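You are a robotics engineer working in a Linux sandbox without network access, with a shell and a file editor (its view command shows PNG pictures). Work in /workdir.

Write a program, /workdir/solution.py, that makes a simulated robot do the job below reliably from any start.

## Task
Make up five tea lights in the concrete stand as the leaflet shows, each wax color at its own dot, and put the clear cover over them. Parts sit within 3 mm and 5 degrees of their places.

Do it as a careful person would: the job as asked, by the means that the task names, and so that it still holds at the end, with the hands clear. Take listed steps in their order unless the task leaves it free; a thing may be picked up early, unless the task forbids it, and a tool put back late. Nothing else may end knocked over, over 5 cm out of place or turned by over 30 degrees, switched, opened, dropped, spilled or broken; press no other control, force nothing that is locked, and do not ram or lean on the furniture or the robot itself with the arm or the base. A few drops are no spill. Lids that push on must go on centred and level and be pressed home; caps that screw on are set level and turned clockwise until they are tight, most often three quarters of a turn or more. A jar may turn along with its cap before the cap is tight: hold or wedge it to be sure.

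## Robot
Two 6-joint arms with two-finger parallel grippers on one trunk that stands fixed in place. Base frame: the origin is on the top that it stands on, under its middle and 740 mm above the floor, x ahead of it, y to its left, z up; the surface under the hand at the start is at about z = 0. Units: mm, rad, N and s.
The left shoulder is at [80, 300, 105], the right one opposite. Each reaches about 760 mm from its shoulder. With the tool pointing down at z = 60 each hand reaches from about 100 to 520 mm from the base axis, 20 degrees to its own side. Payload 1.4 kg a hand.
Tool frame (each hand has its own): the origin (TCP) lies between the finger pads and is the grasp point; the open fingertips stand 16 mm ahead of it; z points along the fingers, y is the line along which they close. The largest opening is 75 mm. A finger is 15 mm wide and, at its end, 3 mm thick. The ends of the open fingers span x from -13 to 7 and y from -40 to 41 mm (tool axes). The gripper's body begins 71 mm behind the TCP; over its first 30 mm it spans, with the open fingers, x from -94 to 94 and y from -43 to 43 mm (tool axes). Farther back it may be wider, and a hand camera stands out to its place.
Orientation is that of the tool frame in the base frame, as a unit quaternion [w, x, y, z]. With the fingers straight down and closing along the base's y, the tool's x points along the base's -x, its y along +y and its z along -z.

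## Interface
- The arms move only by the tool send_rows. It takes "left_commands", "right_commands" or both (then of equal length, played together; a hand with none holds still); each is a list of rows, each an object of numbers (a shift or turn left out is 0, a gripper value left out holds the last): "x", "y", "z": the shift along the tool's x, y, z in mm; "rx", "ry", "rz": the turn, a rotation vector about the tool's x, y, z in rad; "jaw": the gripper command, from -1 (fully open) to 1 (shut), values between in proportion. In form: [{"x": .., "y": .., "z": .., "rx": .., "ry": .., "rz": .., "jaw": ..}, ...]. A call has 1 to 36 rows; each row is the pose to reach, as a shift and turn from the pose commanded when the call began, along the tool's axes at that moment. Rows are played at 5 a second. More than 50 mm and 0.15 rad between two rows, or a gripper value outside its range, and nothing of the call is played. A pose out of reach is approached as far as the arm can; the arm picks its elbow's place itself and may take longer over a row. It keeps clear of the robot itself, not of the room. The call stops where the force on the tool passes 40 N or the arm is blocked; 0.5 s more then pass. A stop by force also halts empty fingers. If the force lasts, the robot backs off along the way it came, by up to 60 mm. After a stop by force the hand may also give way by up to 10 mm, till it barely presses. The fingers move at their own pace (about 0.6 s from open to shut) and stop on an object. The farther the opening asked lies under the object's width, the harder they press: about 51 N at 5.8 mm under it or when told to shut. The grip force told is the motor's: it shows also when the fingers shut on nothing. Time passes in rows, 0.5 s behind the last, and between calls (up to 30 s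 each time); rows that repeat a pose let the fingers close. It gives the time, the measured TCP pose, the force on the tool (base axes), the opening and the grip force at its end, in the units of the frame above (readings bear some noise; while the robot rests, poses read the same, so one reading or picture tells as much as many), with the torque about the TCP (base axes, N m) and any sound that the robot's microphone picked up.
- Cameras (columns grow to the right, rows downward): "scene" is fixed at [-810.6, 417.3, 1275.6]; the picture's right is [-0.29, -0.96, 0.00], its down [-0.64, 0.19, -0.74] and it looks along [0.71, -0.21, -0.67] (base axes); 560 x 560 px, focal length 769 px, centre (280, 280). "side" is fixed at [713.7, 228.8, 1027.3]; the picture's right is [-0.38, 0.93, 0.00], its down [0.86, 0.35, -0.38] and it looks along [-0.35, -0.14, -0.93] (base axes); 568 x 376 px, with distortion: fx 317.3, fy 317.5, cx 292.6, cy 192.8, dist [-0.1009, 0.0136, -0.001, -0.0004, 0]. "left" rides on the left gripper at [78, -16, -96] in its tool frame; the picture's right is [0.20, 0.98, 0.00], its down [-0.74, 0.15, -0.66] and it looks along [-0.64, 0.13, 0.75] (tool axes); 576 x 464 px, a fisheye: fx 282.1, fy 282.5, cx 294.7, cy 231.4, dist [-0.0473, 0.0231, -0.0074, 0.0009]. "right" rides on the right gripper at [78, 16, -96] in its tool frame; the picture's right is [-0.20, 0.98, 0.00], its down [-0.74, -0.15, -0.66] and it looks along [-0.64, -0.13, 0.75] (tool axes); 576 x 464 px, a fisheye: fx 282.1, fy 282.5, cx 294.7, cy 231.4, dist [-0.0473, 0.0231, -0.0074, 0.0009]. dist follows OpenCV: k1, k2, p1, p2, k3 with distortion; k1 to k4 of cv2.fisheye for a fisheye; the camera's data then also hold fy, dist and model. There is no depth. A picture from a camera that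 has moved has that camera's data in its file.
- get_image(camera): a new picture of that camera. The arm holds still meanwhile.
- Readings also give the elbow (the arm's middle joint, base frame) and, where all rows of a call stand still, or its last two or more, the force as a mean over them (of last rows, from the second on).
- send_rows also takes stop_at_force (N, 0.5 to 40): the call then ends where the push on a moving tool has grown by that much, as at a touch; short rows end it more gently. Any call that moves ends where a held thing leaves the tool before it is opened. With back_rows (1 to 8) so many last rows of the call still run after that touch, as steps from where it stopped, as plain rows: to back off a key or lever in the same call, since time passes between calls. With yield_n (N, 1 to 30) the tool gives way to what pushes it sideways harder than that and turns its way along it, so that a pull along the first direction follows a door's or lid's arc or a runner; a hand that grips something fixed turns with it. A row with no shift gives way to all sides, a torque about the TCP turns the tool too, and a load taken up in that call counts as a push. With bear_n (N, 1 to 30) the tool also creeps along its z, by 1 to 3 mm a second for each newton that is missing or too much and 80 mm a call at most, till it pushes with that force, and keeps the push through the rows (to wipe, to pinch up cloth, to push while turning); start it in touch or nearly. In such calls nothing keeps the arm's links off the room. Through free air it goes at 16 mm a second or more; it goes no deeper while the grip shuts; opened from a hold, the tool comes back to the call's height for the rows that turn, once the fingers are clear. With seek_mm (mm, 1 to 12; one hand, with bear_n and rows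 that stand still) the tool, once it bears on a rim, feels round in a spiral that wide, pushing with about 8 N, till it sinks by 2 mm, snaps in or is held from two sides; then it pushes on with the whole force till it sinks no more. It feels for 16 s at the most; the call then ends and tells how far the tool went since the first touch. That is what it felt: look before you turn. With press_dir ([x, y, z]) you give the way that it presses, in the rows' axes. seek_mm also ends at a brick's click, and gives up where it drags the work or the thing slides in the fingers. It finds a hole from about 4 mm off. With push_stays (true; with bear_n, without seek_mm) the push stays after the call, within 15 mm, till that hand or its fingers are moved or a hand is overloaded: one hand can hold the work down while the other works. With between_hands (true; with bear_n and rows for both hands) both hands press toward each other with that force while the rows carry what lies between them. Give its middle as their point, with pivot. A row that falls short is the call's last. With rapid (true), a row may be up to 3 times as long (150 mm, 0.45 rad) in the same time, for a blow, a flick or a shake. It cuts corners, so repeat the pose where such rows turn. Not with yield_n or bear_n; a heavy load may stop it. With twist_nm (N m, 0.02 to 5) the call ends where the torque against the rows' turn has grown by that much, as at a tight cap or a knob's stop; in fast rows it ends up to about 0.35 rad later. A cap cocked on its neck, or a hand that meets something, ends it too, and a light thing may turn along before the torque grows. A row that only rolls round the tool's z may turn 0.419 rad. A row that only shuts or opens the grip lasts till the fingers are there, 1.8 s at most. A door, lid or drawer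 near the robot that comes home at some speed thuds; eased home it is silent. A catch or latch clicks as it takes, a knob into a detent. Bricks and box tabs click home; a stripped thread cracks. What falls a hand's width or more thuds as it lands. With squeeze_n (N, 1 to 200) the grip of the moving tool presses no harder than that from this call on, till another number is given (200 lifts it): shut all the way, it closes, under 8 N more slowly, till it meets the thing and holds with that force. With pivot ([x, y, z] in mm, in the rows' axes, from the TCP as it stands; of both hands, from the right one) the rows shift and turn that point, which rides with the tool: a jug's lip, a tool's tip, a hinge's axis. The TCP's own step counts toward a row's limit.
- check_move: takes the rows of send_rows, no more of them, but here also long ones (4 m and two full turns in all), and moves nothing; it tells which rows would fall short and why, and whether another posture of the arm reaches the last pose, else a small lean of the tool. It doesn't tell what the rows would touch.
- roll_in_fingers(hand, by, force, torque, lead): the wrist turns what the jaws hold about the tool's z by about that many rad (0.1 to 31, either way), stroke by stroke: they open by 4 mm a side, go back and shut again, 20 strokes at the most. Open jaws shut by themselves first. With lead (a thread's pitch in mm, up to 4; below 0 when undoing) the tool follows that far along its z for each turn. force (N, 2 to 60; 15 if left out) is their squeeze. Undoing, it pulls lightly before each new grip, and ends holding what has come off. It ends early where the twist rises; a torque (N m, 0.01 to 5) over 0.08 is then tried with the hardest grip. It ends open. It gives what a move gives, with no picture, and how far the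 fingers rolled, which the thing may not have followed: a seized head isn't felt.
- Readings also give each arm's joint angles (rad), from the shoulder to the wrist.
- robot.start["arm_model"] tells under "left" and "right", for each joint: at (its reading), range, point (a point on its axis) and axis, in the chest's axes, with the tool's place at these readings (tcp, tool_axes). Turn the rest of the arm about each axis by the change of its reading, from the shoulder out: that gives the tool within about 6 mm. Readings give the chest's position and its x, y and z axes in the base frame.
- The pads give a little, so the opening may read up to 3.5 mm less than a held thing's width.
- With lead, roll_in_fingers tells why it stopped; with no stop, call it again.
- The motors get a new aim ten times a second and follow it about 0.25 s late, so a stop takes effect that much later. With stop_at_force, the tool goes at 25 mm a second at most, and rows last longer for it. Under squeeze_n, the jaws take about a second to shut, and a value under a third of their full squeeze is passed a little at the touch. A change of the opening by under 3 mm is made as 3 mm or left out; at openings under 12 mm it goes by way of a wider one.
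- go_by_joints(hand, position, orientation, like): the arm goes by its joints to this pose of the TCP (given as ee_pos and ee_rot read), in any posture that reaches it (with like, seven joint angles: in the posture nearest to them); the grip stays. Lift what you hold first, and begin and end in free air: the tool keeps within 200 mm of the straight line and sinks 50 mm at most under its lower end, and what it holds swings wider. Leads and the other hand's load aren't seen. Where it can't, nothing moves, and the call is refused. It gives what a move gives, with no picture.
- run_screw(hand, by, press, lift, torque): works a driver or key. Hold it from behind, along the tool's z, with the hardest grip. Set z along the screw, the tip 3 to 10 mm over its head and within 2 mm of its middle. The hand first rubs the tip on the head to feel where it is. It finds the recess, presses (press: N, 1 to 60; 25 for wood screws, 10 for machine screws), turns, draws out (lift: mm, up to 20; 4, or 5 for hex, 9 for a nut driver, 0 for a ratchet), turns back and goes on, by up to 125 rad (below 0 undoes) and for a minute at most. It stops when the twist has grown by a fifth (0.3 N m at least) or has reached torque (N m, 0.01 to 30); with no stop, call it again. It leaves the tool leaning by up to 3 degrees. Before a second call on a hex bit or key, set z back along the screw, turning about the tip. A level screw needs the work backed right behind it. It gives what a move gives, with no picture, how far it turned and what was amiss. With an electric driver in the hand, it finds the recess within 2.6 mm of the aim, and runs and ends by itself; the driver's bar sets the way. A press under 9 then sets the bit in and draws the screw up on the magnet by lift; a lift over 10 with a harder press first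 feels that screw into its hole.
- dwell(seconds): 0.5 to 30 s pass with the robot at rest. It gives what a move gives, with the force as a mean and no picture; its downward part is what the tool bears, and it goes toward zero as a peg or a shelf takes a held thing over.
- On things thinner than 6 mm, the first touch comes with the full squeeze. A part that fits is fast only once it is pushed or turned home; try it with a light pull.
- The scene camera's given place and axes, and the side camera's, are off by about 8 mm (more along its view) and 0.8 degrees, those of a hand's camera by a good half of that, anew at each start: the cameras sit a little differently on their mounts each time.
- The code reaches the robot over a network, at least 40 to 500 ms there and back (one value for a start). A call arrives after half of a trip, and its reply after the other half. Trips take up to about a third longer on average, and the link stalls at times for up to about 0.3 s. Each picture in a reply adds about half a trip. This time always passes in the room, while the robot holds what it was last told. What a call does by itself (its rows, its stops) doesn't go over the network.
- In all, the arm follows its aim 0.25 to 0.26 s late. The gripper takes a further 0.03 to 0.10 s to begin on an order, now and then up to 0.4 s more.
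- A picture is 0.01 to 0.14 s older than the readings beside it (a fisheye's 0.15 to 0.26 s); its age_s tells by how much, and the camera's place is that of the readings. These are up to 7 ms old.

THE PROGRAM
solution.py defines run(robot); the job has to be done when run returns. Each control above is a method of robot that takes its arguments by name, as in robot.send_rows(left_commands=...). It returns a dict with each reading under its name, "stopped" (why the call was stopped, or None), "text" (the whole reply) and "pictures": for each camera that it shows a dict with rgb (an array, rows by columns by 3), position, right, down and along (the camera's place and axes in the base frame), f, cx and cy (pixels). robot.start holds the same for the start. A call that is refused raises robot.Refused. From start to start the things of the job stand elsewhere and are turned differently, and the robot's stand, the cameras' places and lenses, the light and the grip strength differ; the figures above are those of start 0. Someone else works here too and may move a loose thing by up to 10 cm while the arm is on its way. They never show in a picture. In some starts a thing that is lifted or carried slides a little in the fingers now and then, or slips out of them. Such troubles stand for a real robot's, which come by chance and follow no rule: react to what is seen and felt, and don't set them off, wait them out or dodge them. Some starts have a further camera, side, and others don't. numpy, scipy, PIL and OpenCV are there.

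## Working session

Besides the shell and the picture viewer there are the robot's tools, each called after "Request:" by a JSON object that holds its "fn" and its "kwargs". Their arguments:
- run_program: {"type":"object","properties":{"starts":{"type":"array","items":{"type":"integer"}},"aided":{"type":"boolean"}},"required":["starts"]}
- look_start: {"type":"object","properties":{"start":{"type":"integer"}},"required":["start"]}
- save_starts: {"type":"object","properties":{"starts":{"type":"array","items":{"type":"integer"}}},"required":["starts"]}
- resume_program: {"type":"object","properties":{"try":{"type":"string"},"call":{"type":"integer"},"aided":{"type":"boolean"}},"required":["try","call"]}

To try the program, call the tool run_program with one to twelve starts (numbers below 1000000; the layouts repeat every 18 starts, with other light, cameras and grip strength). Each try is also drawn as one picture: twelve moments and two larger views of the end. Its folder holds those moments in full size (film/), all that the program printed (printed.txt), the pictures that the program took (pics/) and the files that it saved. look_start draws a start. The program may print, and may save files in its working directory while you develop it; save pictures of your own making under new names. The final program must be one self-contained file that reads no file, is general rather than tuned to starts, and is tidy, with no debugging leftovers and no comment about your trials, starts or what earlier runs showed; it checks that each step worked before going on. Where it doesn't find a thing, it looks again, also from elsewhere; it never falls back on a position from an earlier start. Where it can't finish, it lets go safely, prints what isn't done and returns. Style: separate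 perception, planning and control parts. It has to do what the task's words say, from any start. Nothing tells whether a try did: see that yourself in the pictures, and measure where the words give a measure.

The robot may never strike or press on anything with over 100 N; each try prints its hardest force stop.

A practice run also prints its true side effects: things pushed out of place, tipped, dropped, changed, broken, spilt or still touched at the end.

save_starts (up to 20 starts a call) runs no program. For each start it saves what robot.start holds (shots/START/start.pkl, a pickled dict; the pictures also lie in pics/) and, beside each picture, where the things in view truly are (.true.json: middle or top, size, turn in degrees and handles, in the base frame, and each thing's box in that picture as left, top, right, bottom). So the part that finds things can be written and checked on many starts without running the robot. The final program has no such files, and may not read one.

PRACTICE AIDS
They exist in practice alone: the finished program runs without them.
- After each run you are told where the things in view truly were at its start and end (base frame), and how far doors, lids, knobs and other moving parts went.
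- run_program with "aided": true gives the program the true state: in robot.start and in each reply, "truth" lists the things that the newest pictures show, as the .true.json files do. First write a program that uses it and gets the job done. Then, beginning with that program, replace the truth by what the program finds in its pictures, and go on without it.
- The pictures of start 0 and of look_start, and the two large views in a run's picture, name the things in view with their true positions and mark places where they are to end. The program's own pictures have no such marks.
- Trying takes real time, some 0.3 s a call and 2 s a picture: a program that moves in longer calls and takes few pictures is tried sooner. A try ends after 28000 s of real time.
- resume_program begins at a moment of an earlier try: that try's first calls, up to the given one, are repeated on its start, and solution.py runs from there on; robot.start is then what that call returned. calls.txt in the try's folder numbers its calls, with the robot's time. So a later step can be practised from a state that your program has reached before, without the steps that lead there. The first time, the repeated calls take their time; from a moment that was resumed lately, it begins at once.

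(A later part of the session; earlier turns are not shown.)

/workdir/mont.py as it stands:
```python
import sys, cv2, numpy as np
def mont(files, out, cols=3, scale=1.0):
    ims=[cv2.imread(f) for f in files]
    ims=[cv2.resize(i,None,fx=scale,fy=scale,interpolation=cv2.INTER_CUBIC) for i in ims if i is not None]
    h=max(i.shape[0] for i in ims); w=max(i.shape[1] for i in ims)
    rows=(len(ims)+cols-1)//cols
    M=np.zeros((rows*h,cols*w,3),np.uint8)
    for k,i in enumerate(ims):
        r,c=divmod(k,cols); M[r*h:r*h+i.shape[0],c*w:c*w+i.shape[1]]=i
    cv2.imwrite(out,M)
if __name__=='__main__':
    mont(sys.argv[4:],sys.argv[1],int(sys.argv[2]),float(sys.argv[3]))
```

View /workdir/tmp/a.png

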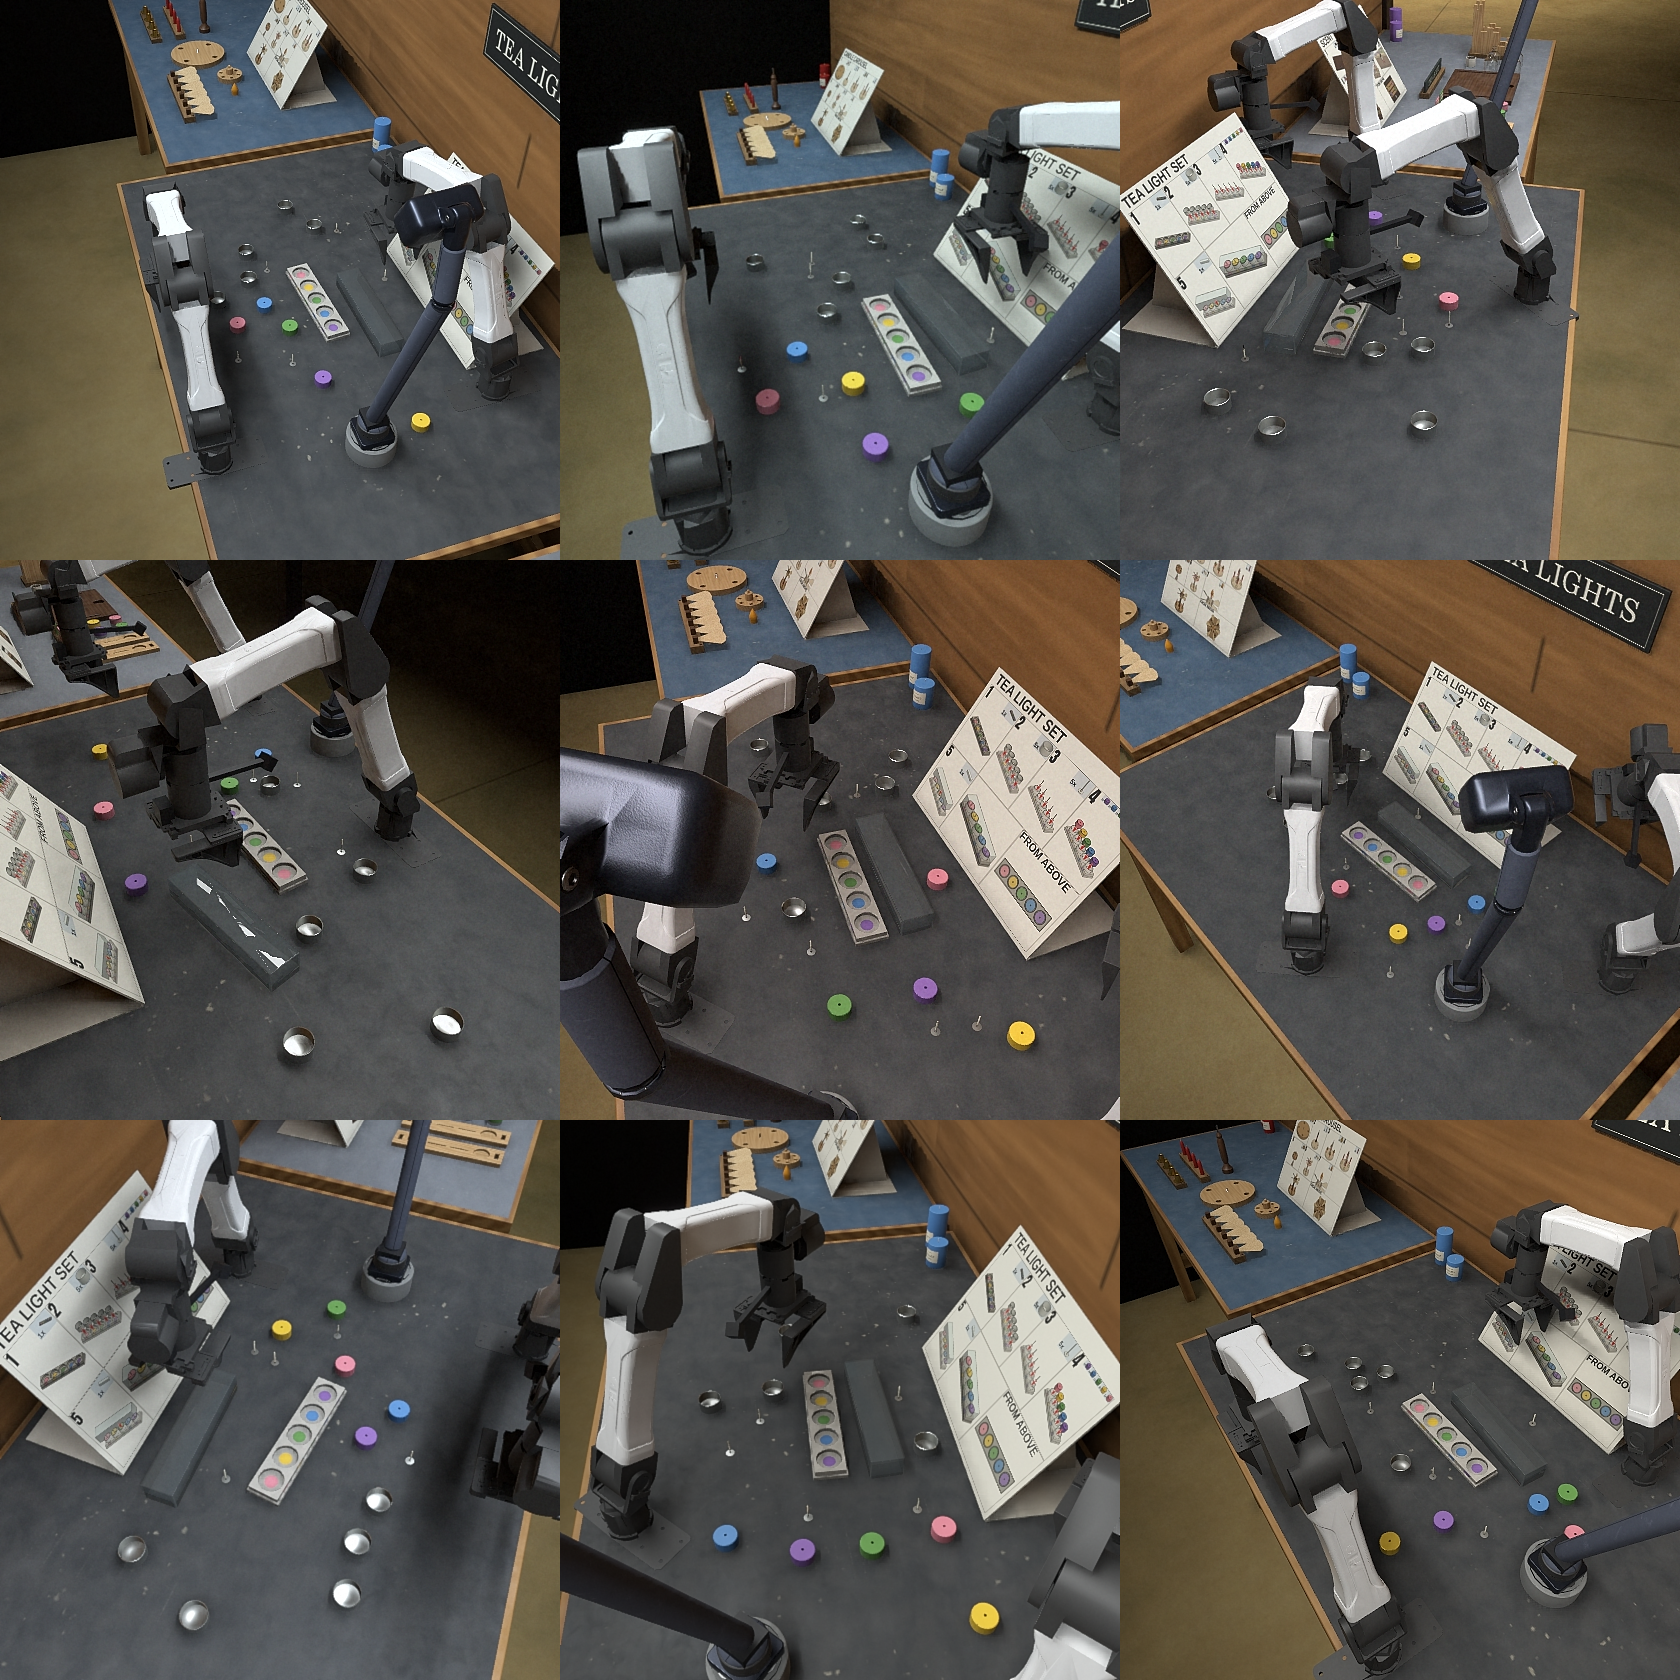

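View /workdir/tmp/b.png

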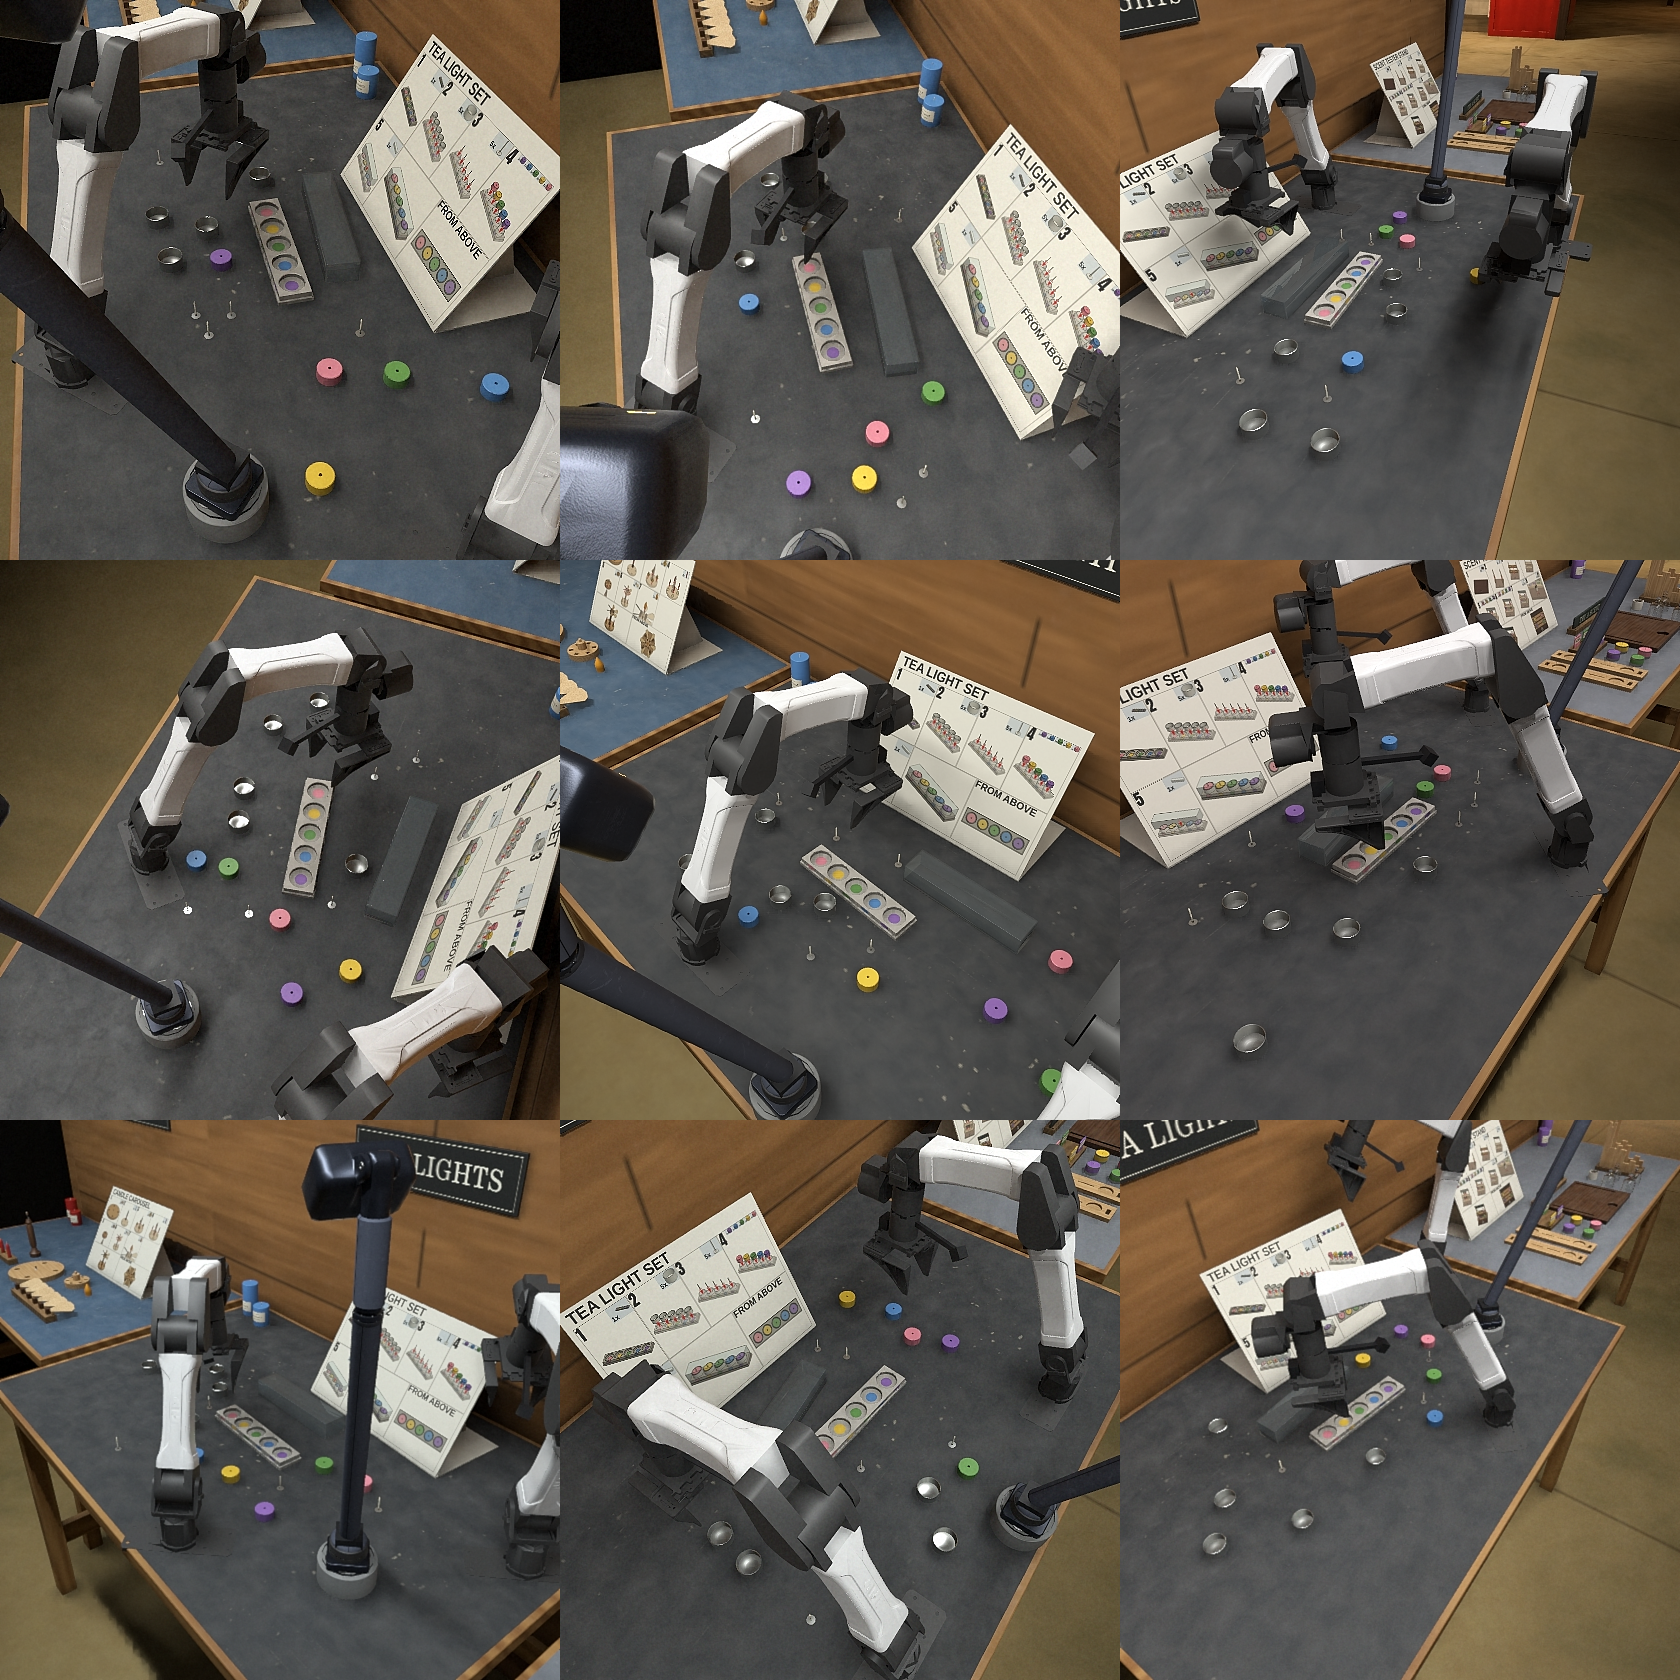

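View /workdir/tmp/c.png

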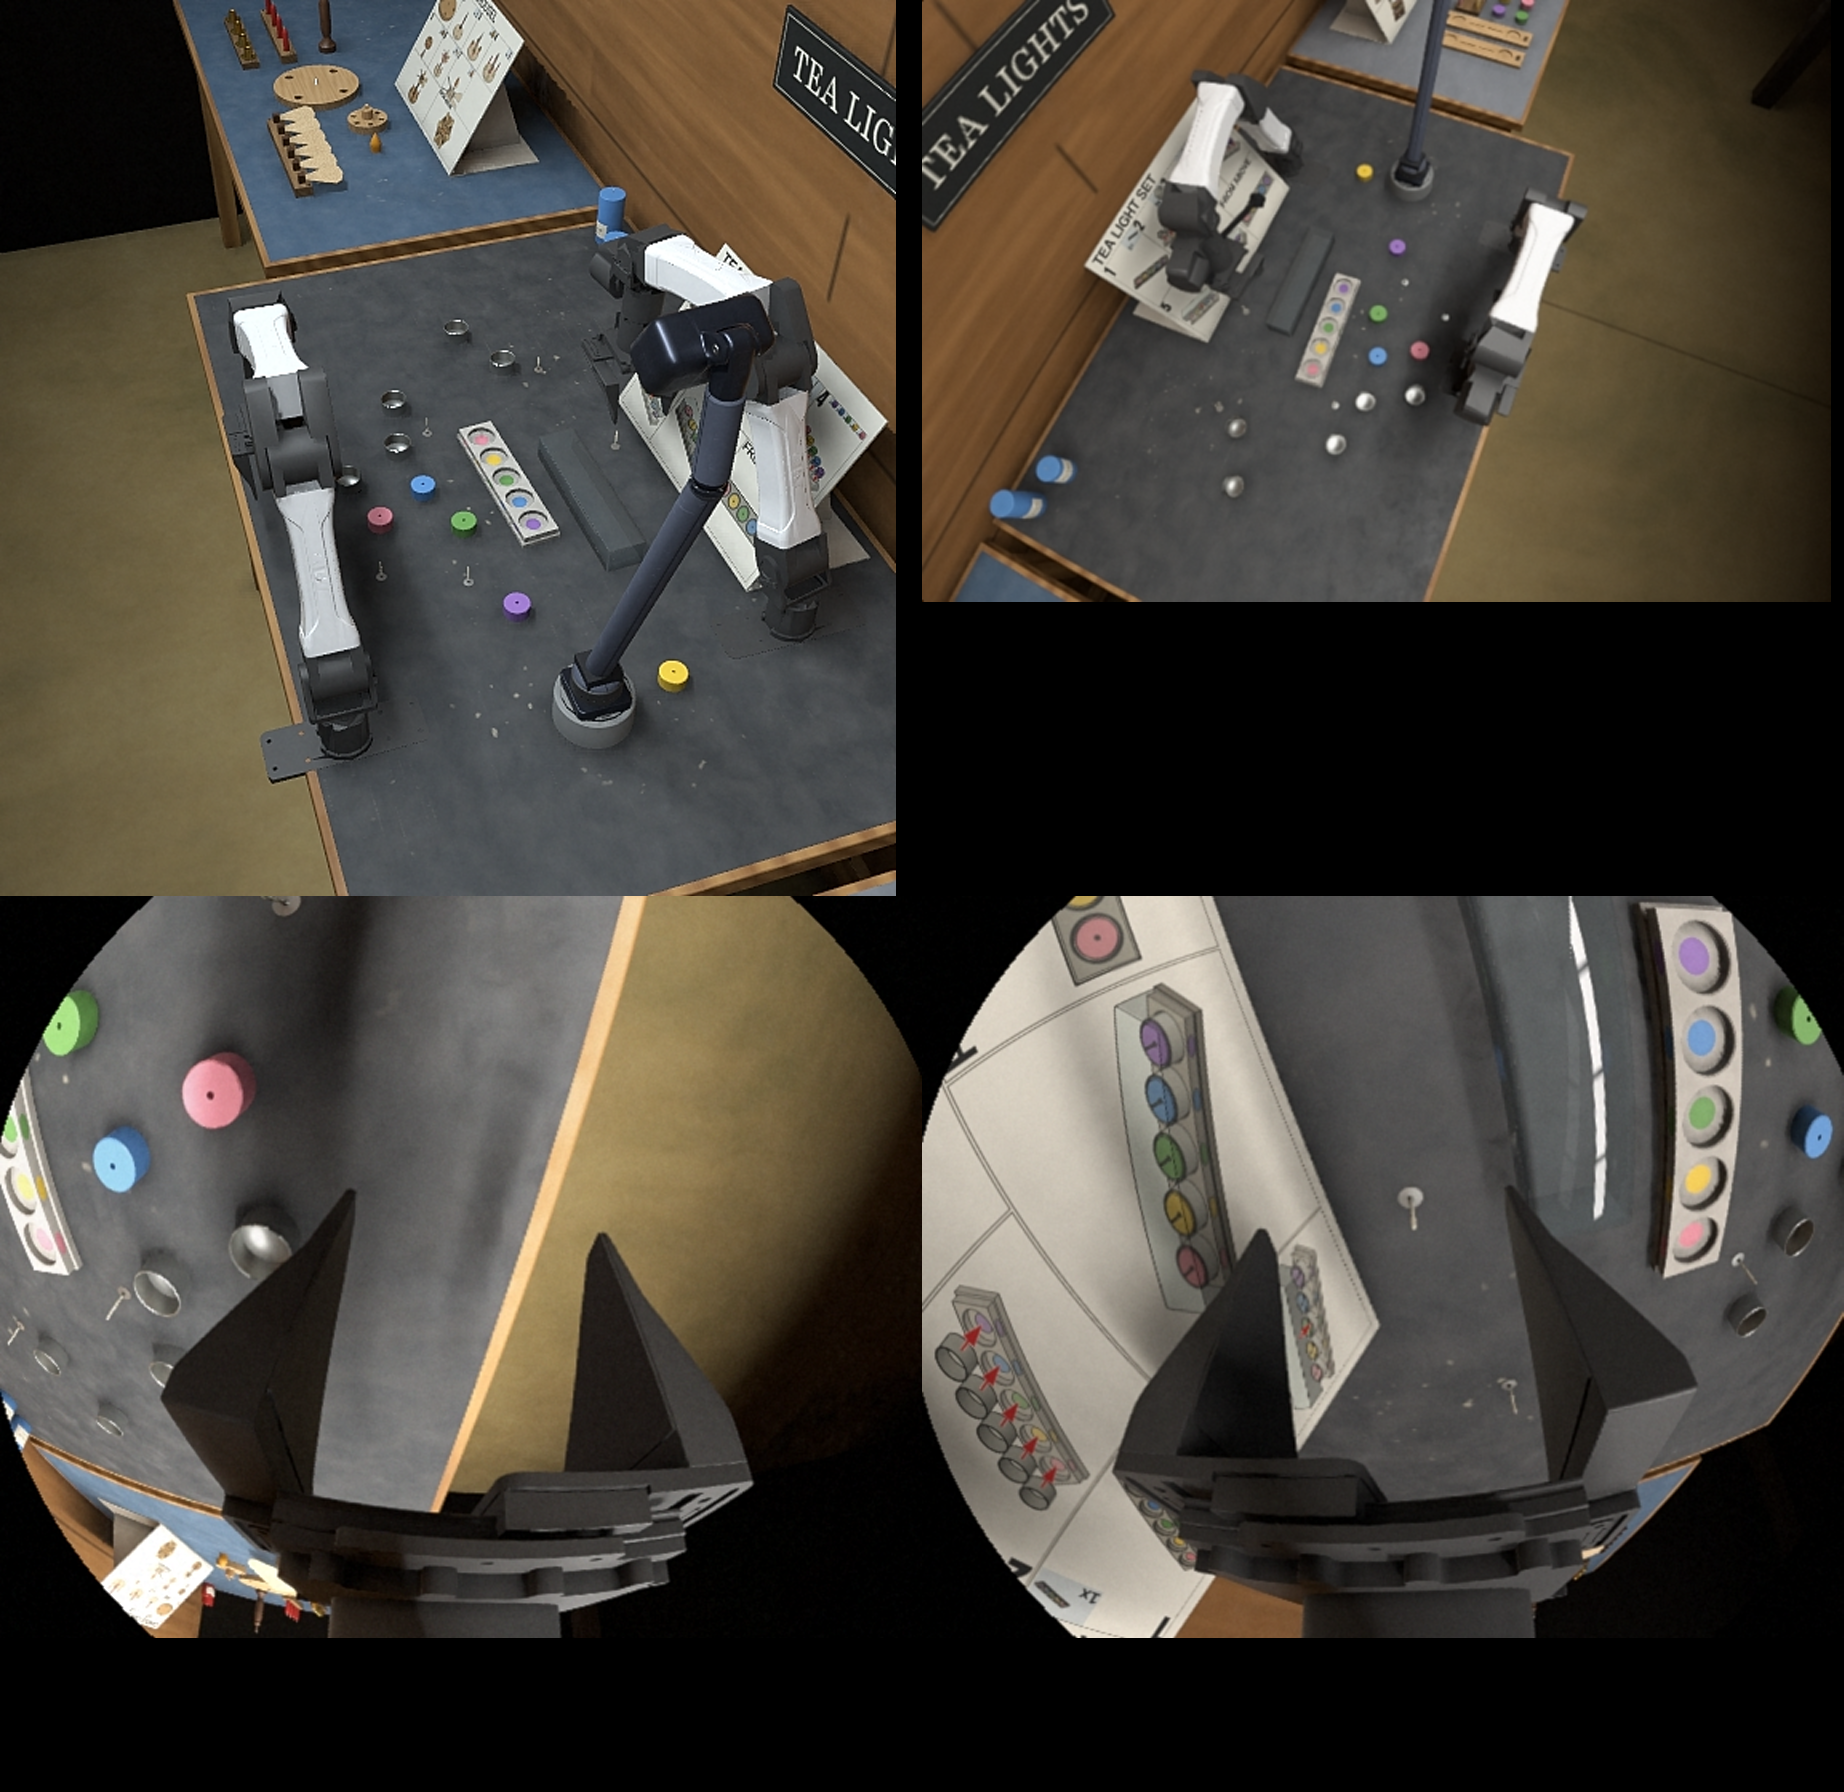

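```bash
cd /workdir; cat > lay.py <<'E'
import pickle, json, glob, numpy as np
def truth(s):
    th={}
    for f in glob.glob(f'shots/{s}/pics/*.true.json'):
        for t in json.load(open(f))['things']:
            th[(t['name'],tuple(t['centre']) if 'centre' in t else None)]=t
    return list(th.values())
if __name__=='__main__':
  names=set()
  for s in range(18):
    d=pickle.load(open(f'shots/{s}/start.pkl','rb'))
    print(s,'L',d['left_ee_pos'],d['left_ee_rot'],'R',d['right_ee_pos'],d['right_ee_rot'], list(d['pictures']), 'scene',d['pictures']['scene']['position'],d['pictures']['scene']['f'])
    T=truth(s)
    for t in T: names.add(t['name'])
    for key in ['stand','cover','cup','wick','wax']:
        print('    ',key,[(t['name'][:2] if key=='wax' else '',*[int(v) for v in t['centre'][:2]], *([t['yaw'],t['size']] if key in('stand','cover') else [])) for t in T if key in t['name']])
  print(names)
E
python3 lay.py
```

```text
0 L [398.2, 296.6, 114.5] [-0.01, -0.001, 1.0, -0.002] R [386.5, -220.8, 123.4] [-0.014, -0.001, 1.0, -0.001] ['scene', 'right', 'left', 'side'] scene [-810.6  417.3 1275.6] 769.3
     stand [('', 416, -29, -176.0, [252.0, 58.0, 18.0])]
     cover []
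     cup [('', 484, 194), ('', 533, 105), ('', 781, -65), ('', 633, 84), ('', 679, -112)]
     wick [('', 657, -168), ('', 561, 50), ('', 446, -216), ('', 297, 192), ('', 252, 81)]
     wax [('pi', 393, 169), ('ye', 18, -115), ('gr', 349, 57), ('bl', 437, 92), ('pu', 183, 36)]
1 L [393.8, 296.9, 118.2] [-0.02, -0.001, 1.0, -0.002] R [299.4, -243.3, 125.8] [-0.01, 0.0, 1.0, -0.001] ['scene', 'right', 'left', 'side'] scene [-306.2  230.   600. ] 490.0
     stand [('', 311, -53, 180.0, [252.0, 58.0, 18.0])]
     cover []
     cup [('', 647, -128), ('', 639, 158), ('', 752, -117), ('', 513, -6), ('', 417, 51)]
     wick [('', 565, 48), ('', 325, 225), ('', 616, 34), ('', 222, 107), ('', 268, -216)]
     wax [('pi', 232, 194), ('ye', 230, 55), ('gr', 135, -105), ('bl', 329, 127), ('pu', 105, 61)]
2 L [397.0, 296.3, 115.8] [-0.012, 0.0, 1.0, -0.003] R [305.2, -297.2, 123.9] [-0.015, 0.003, 1.0, 0.001] ['scene', 'right', 'left', 'side'] scene [ 917.2 1198.4  811.1] 769.3
     stand [('', 389, 176, -136.0, [252.0, 58.0, 18.0])]
     cover []
     cup [('', 640, 392), ('', 339, 343), ('', 686, 288), ('', 416, 311), ('', 440, 501)]
     wick [('', 336, 274), ('', 605, 196), ('', 281, 172), ('', 252, 298), ('', 184, 9)]
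     wax [('pi', 217, 245), ('ye', 198, 86), ('gr', 295, -76), ('bl', 250, -31), ('pu', 168, -116)]
3 L [393.6, 296.6, 111.4] [-0.019, 0.0, 1.0, -0.002] R [396.4, -296.9, 119.1] [-0.02, 0.003, 1.0, 0.001] ['scene', 'right', 'left', 'side'] scene [633.5 917.2 698.7] 571.0
     stand [('', 303, 215, -87.0, [252.0, 58.0, 18.0])]
     cover []
     cup [('', 176, 373), ('', 249, 660), ('', 432, 590), ('', 200, 79), ('', 322, 436)]
     wick [('', 145, 92), ('', 403, 164), ('', 367, 30), ('', 214, 32), ('', 178, 305)]
     wax [('pi', 514, -8), ('ye', 462, -215), ('gr', 271, 39), ('bl', 162, -23), ('pu', 522, 214)]
4 L [397.2, 296.2, 115.3] [-0.013, 0.001, 1.0, -0.003] R [305.7, -297.4, 123.8] [-0.015, 0.001, 1.0, 0.002] ['scene', 'right', 'left', 'side'] scene [-240.9 -163.5  858.8] 615.3
     stand [('', 399, 169, -136.0, [252.0, 58.0, 18.0])]
     cover []
     cup [('', 298, 224), ('', 558, 317), ('', 648, 525), ('', 754, 239), ('', 660, 225)]
     wick [('', 246, 161), ('', 620, 268), ('', 248, -120), ('', 254, 292), ('', 212, -69)]
     wax [('pi', 478, 36), ('ye', 258, -181), ('gr', 175, 70), ('bl', 367, 324), ('pu', 261, -31)]
5 L [398.4, 296.3, 107.4] [-0.01, 0.0, 1.0, -0.003] R [304.4, -296.7, 178.1] [0.236, 0.005, 0.972, 0.002] ['scene', 'right', 'left', 'side'] scene [-562.6  106.9 1106.1] 629.4
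     stand [('', 316, 163, 48.0, [252.0, 58.0, 18.0])]
     cover [('', 360, 86, -135.0, [252.0, 58.0, 42.0])]
     cup [('', 640, 247), ('', 350, 343), ('', 401, 389), ('', 491, 445), ('', 552, 297)]
     wick [('', 458, 100), ('', 295, 252), ('', 38, 137), ('', 167, 3)]
     wax [('pi', 228, 256), ('ye', 126, 126), ('gr', 243, -91), ('bl', 209, -33), ('pu', 151, 50)]
6 L [398.7, 296.1, 114.1] [-0.011, 0.0, 1.0, -0.003] R [384.8, -221.7, 120.0] [-0.024, 0.0, 1.0, -0.004] ['scene', 'right', 'left', 'side'] scene [906.9 157.7 862.5] 604.0
     stand [('', 410, -30, 173.0, [252.0, 58.0, 18.0])]
     cover []
     cup [('', 741, -58), ('', 633, 130), ('', 690, -187), ('', 476, 129), ('', 554, 120)]
     wick [('', 380, 154), ('', 524, -113), ('', 261, -177), ('', 167, -46), ('', 271, -132)]
     wax [('pi', 239, -7), ('ye', 200, -147), ('gr', 112, -68), ('bl', 299, 111), ('pu', 372, 75)]
7 L [393.4, 296.5, 117.1] [-0.02, 0.0, 1.0, -0.002] R [305.2, -296.7, 123.7] [-0.015, -0.003, 1.0, 0.003] ['scene', 'right', 'left', 'side'] scene [-181.  -274.3  776.8] 587.7
     stand [('', 399, 181, -138.0, [252.0, 58.0, 18.0])]
     cover []
     cup [('', 452, 4), ('', 313, 377), ('', 752, 222), ('', 403, 302), ('', 552, 386)]
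     wick [('', 251, 270), ('', 224, 81), ('', 532, 106), ('', 335, -49), ('', 337, 277)]
     wax [('pi', 320, -101), ('ye', 229, -212), ('gr', 234, -30), ('bl', 120, 154), ('pu', 167, 46)]
8 L [393.8, 296.3, 116.2] [-0.019, 0.0, 1.0, -0.002] R [396.1, -296.8, 122.9] [-0.014, 0.001, 1.0, 0.002] ['scene', 'right', 'left', 'side'] scene [-147.9  402.3  825.8] 498.7
     stand [('', 333, -30, -178.0, [252.0, 58.0, 18.0])]
     cover []
     cup [('', 324, 89), ('', 556, -21), ('', 723, 102), ('', 557, 49), ('', 621, 28)]
     wick [('', 273, 47), ('', 486, 63), ('', 266, -210), ('', 122, 41), ('', 459, -86)]
     wax [('pi', 29, -84), ('ye', 196, 195), ('gr', 98, -137), ('bl', 111, -76), ('pu', 178, 92)]
9 L [397.3, 296.4, 116.5] [-0.011, 0.0, 1.0, -0.003] R [306.6, -297.2, 123.7] [-0.011, 0.0, 1.0, 0.002] ['scene', 'right', 'left', 'side'] scene [-290.1 -245.2  746. ] 660.2
     stand [('', 425, 179, -137.0, [252.0, 58.0, 18.0])]
     cover []
     cup [('', 305, 317), ('', 667, 403), ('', 383, 404), ('', 403, 312), ('', 578, 311)]
     wick [('', 533, 518), ('', 260, 166), ('', 209, 173), ('', 232, 214), ('', 327, -21)]
     wax [('pi', 232, -18), ('ye', 80, -83), ('gr', 275, -101), ('bl', 323, -226), ('pu', 349, 245)]
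10 L [396.8, 296.7, 115.9] [-0.013, 0.0, 1.0, -0.003] R [299.1, -242.9, 123.9] [-0.014, 0.0, 1.0, 0.0] ['scene', 'right', 'left', 'side'] scene [-130.2  -97.2  874.2] 578.5
     stand [('', 378, 222, -136.0, [252.0, 58.0, 18.0])]
     cover []
     cup [('', 397, 403), ('', 526, 332), ('', 603, 484), ('', 397, 517), ('', 659, 397)]
     wick [('', 654, 199), ('', 492, 377), ('', 144, -58), ('', 201, -67), ('', 145, 203)]
     wax [('pi', 217, 21), ('ye', 145, 5), ('gr', 325, -25), ('bl', 319, 337), ('pu', 89, 85)]
11 L [398.4, 296.6, 111.5] [-0.01, 0.0, 1.0, -0.002] R [386.8, -221.0, 118.9] [-0.02, -0.001, 1.0, -0.003] ['scene', 'right', 'left', 'side'] scene [1137.4  374.5  602.9] 500.8
     stand [('', 397, -58, -179.0, [252.0, 58.0, 18.0])]
     cover [('', 400, -145, 178.0, [252.0, 58.0, 42.0])]
     cup [('', 338, 21), ('', 447, 76), ('', 759, 96), ('', 766, -20), ('', 613, -63)]
     wick [('', 693, -103), ('', 271, 57), ('', 675, 51), ('', 217, -163)]
     wax [('pi', 182, -7), ('ye', 265, 188), ('gr', 158, -72), ('bl', 594, 56), ('pu', 76, -70)]
12 L [397.6, 296.4, 116.2] [-0.011, 0.0, 1.0, -0.003] R [300.1, -242.5, 123.6] [-0.01, 0.0, 1.0, 0.001] ['scene', 'right', 'left', 'side'] scene [   3.2 -456.2 1216.9] 769.3
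     stand [('', 347, 231, -123.0, [252.0, 58.0, 18.0])]
     cover []
     cup [('', 397, 137), ('', 496, 520), ('', 236, 308), ('', 273, 376), ('', 385, 501)]
     wick [('', 616, 317), ('', 521, 311), ('', 186, 128), ('', 327, 88), ('', 89, 175)]
     wax [('pi', 229, 91), ('ye', 301, -41), ('gr', 184, 221), ('bl', 136, 258), ('pu', 195, -41)]
13 L [397.1, 297.0, 110.1] [-0.012, -0.001, 1.0, -0.001] R [396.9, -296.5, 118.5] [-0.019, 0.0, 1.0, 0.002] ['scene', 'right', 'left', 'side'] scene [-192.8 -299.7  909.1] 613.6
     stand [('', 344, 200, -90.0, [252.0, 58.0, 18.0])]
     cover []
     cup [('', 228, 282), ('', 275, 212), ('', 410, 652), ('', 154, 464), ('', 340, 461)]
     wick [('', 414, 326), ('', 398, 487), ('', 271, 91), ('', 187, 154), ('', 452, 190)]
     wax [('pi', 479, -152), ('ye', 221, 50), ('gr', 291, -257), ('bl', 160, 288), ('pu', 325, -130)]
14 L [397.9, 296.4, 110.7] [-0.011, 0.001, 1.0, -0.003] R [387.2, -220.6, 118.7] [-0.018, -0.001, 1.0, -0.002] ['scene', 'right', 'left', 'side'] scene [ 497.6 1065.7  699.6] 598.5
     stand [('', 370, 199, -135.0, [252.0, 58.0, 18.0])]
     cover []
     cup [('', 319, 299), ('', 571, 388), ('', 608, 589), ('', 467, 423), ('', 636, 332)]
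     wick [('', 152, 39), ('', 703, 349), ('', 615, 167), ('', 181, 118), ('', 227, 174)]
     wax [('pi', 221, 5), ('ye', 425, -12), ('gr', 269, 60), ('bl', 310, -141), ('pu', 533, 99)]
15 L [398.1, 296.7, 122.6] [-0.01, 0.001, 1.0, -0.002] R [308.8, -297.1, 180.1] [0.246, 0.003, 0.969, 0.003] ['scene', 'right', 'left', 'side'] scene [-778.2   10.9  819.5] 649.3
     stand [('', 388, 209, -137.0, [252.0, 58.0, 18.0])]
     cover []
     cup [('', 658, 351), ('', 333, 389), ('', 421, 363), ('', 664, 530), ('', 567, 324)]
     wick [('', 316, 500), ('', 220, 136), ('', 503, 338), ('', 176, -56), ('', 336, -12)]
     wax [('pi', 240, -26), ('ye', 241, 239), ('gr', 290, 53), ('bl', 294, 324), ('pu', 136, 156)]
16 L [397.1, 296.5, 109.8] [-0.013, 0.0, 1.0, -0.003] R [396.9, -297.4, 118.2] [-0.019, -0.001, 1.0, 0.0] ['scene', 'right', 'left', 'side'] scene [ 51.3 452.9 848.7] 526.7
     stand [('', 349, -17, -94.0, [252.0, 58.0, 18.0])]
     cover []
     cup [('', 321, 322), ('', 297, 159), ('', 391, 314), ('', 87, 108), ('', 154, 43)]
     wick [('', 448, -126), ('', 192, 330), ('', 276, 73), ('', 510, -107), ('', 167, -68)]
     wax [('pi', 363, -247), ('ye', 540, -257), ('gr', 118, -34), ('bl', 435, -285), ('pu', 288, -276)]
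17 L [398.0, 296.9, 122.4] [-0.011, -0.001, 1.0, -0.002] R [307.1, -297.2, 292.6] [0.245, 0.0, 0.97, 0.003] ['scene', 'right', 'left', 'side'] scene [ 412.9 1037.5  842.3] 502.5
     stand [('', 367, 229, -143.0, [252.0, 58.0, 18.0])]
     cover [('', 484, 179, -135.0, [252.0, 58.0, 42.0])]
     cup [('', 351, 375), ('', 507, 495), ('', 678, 225), ('', 665, 517), ('', 652, 422)]
     wick [('', 545, 358), ('', 215, 220)]
     wax [('pi', 159, 14), ('ye', 336, 58), ('gr', 174, 149), ('bl', 204, 286), ('pu', 220, -41)]
{'blue wax blank', 'clear dust cover', 'leaflet', 'yellow wax blank', 'pink wax blank', 'tea light cup', 'purple wax blank', 'concrete tea light stand', 'tea light wick', 'green wax blank'}
```

```bash
cd /workdir; python3 mont.py tmp/a.png 3 1 shots/{1,2,3,4,5,6,7,8,9}/pics/000_left.png; python3 mont.py tmp/b.png 3 1 shots/{1,2,3,4,5,6,7,8,9}/pics/000_right.png; python3 -c "
import cv2
a=cv2.imread('shots/13/pics/000_scene.png')[80:340,310:540]
b=cv2.imread('shots/4/pics/000_scene.png')[100:410,340:560]
import numpy as np
a=cv2.resize(a,None,fx=4,fy=4,interpolation=cv2.INTER_CUBIC);b=cv2.resize(b,None,fx=4,fy=4,interpolation=cv2.INTER_CUBIC)
M=np.zeros((1240,1800,3),np.uint8);M[:a.shape[0],:a.shape[1]]=a;M[:b.shape[0],920:920+b.shape[1]]=b
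cv2.imwrite('tmp/c.png',M)"
```

```text
(no output)
```

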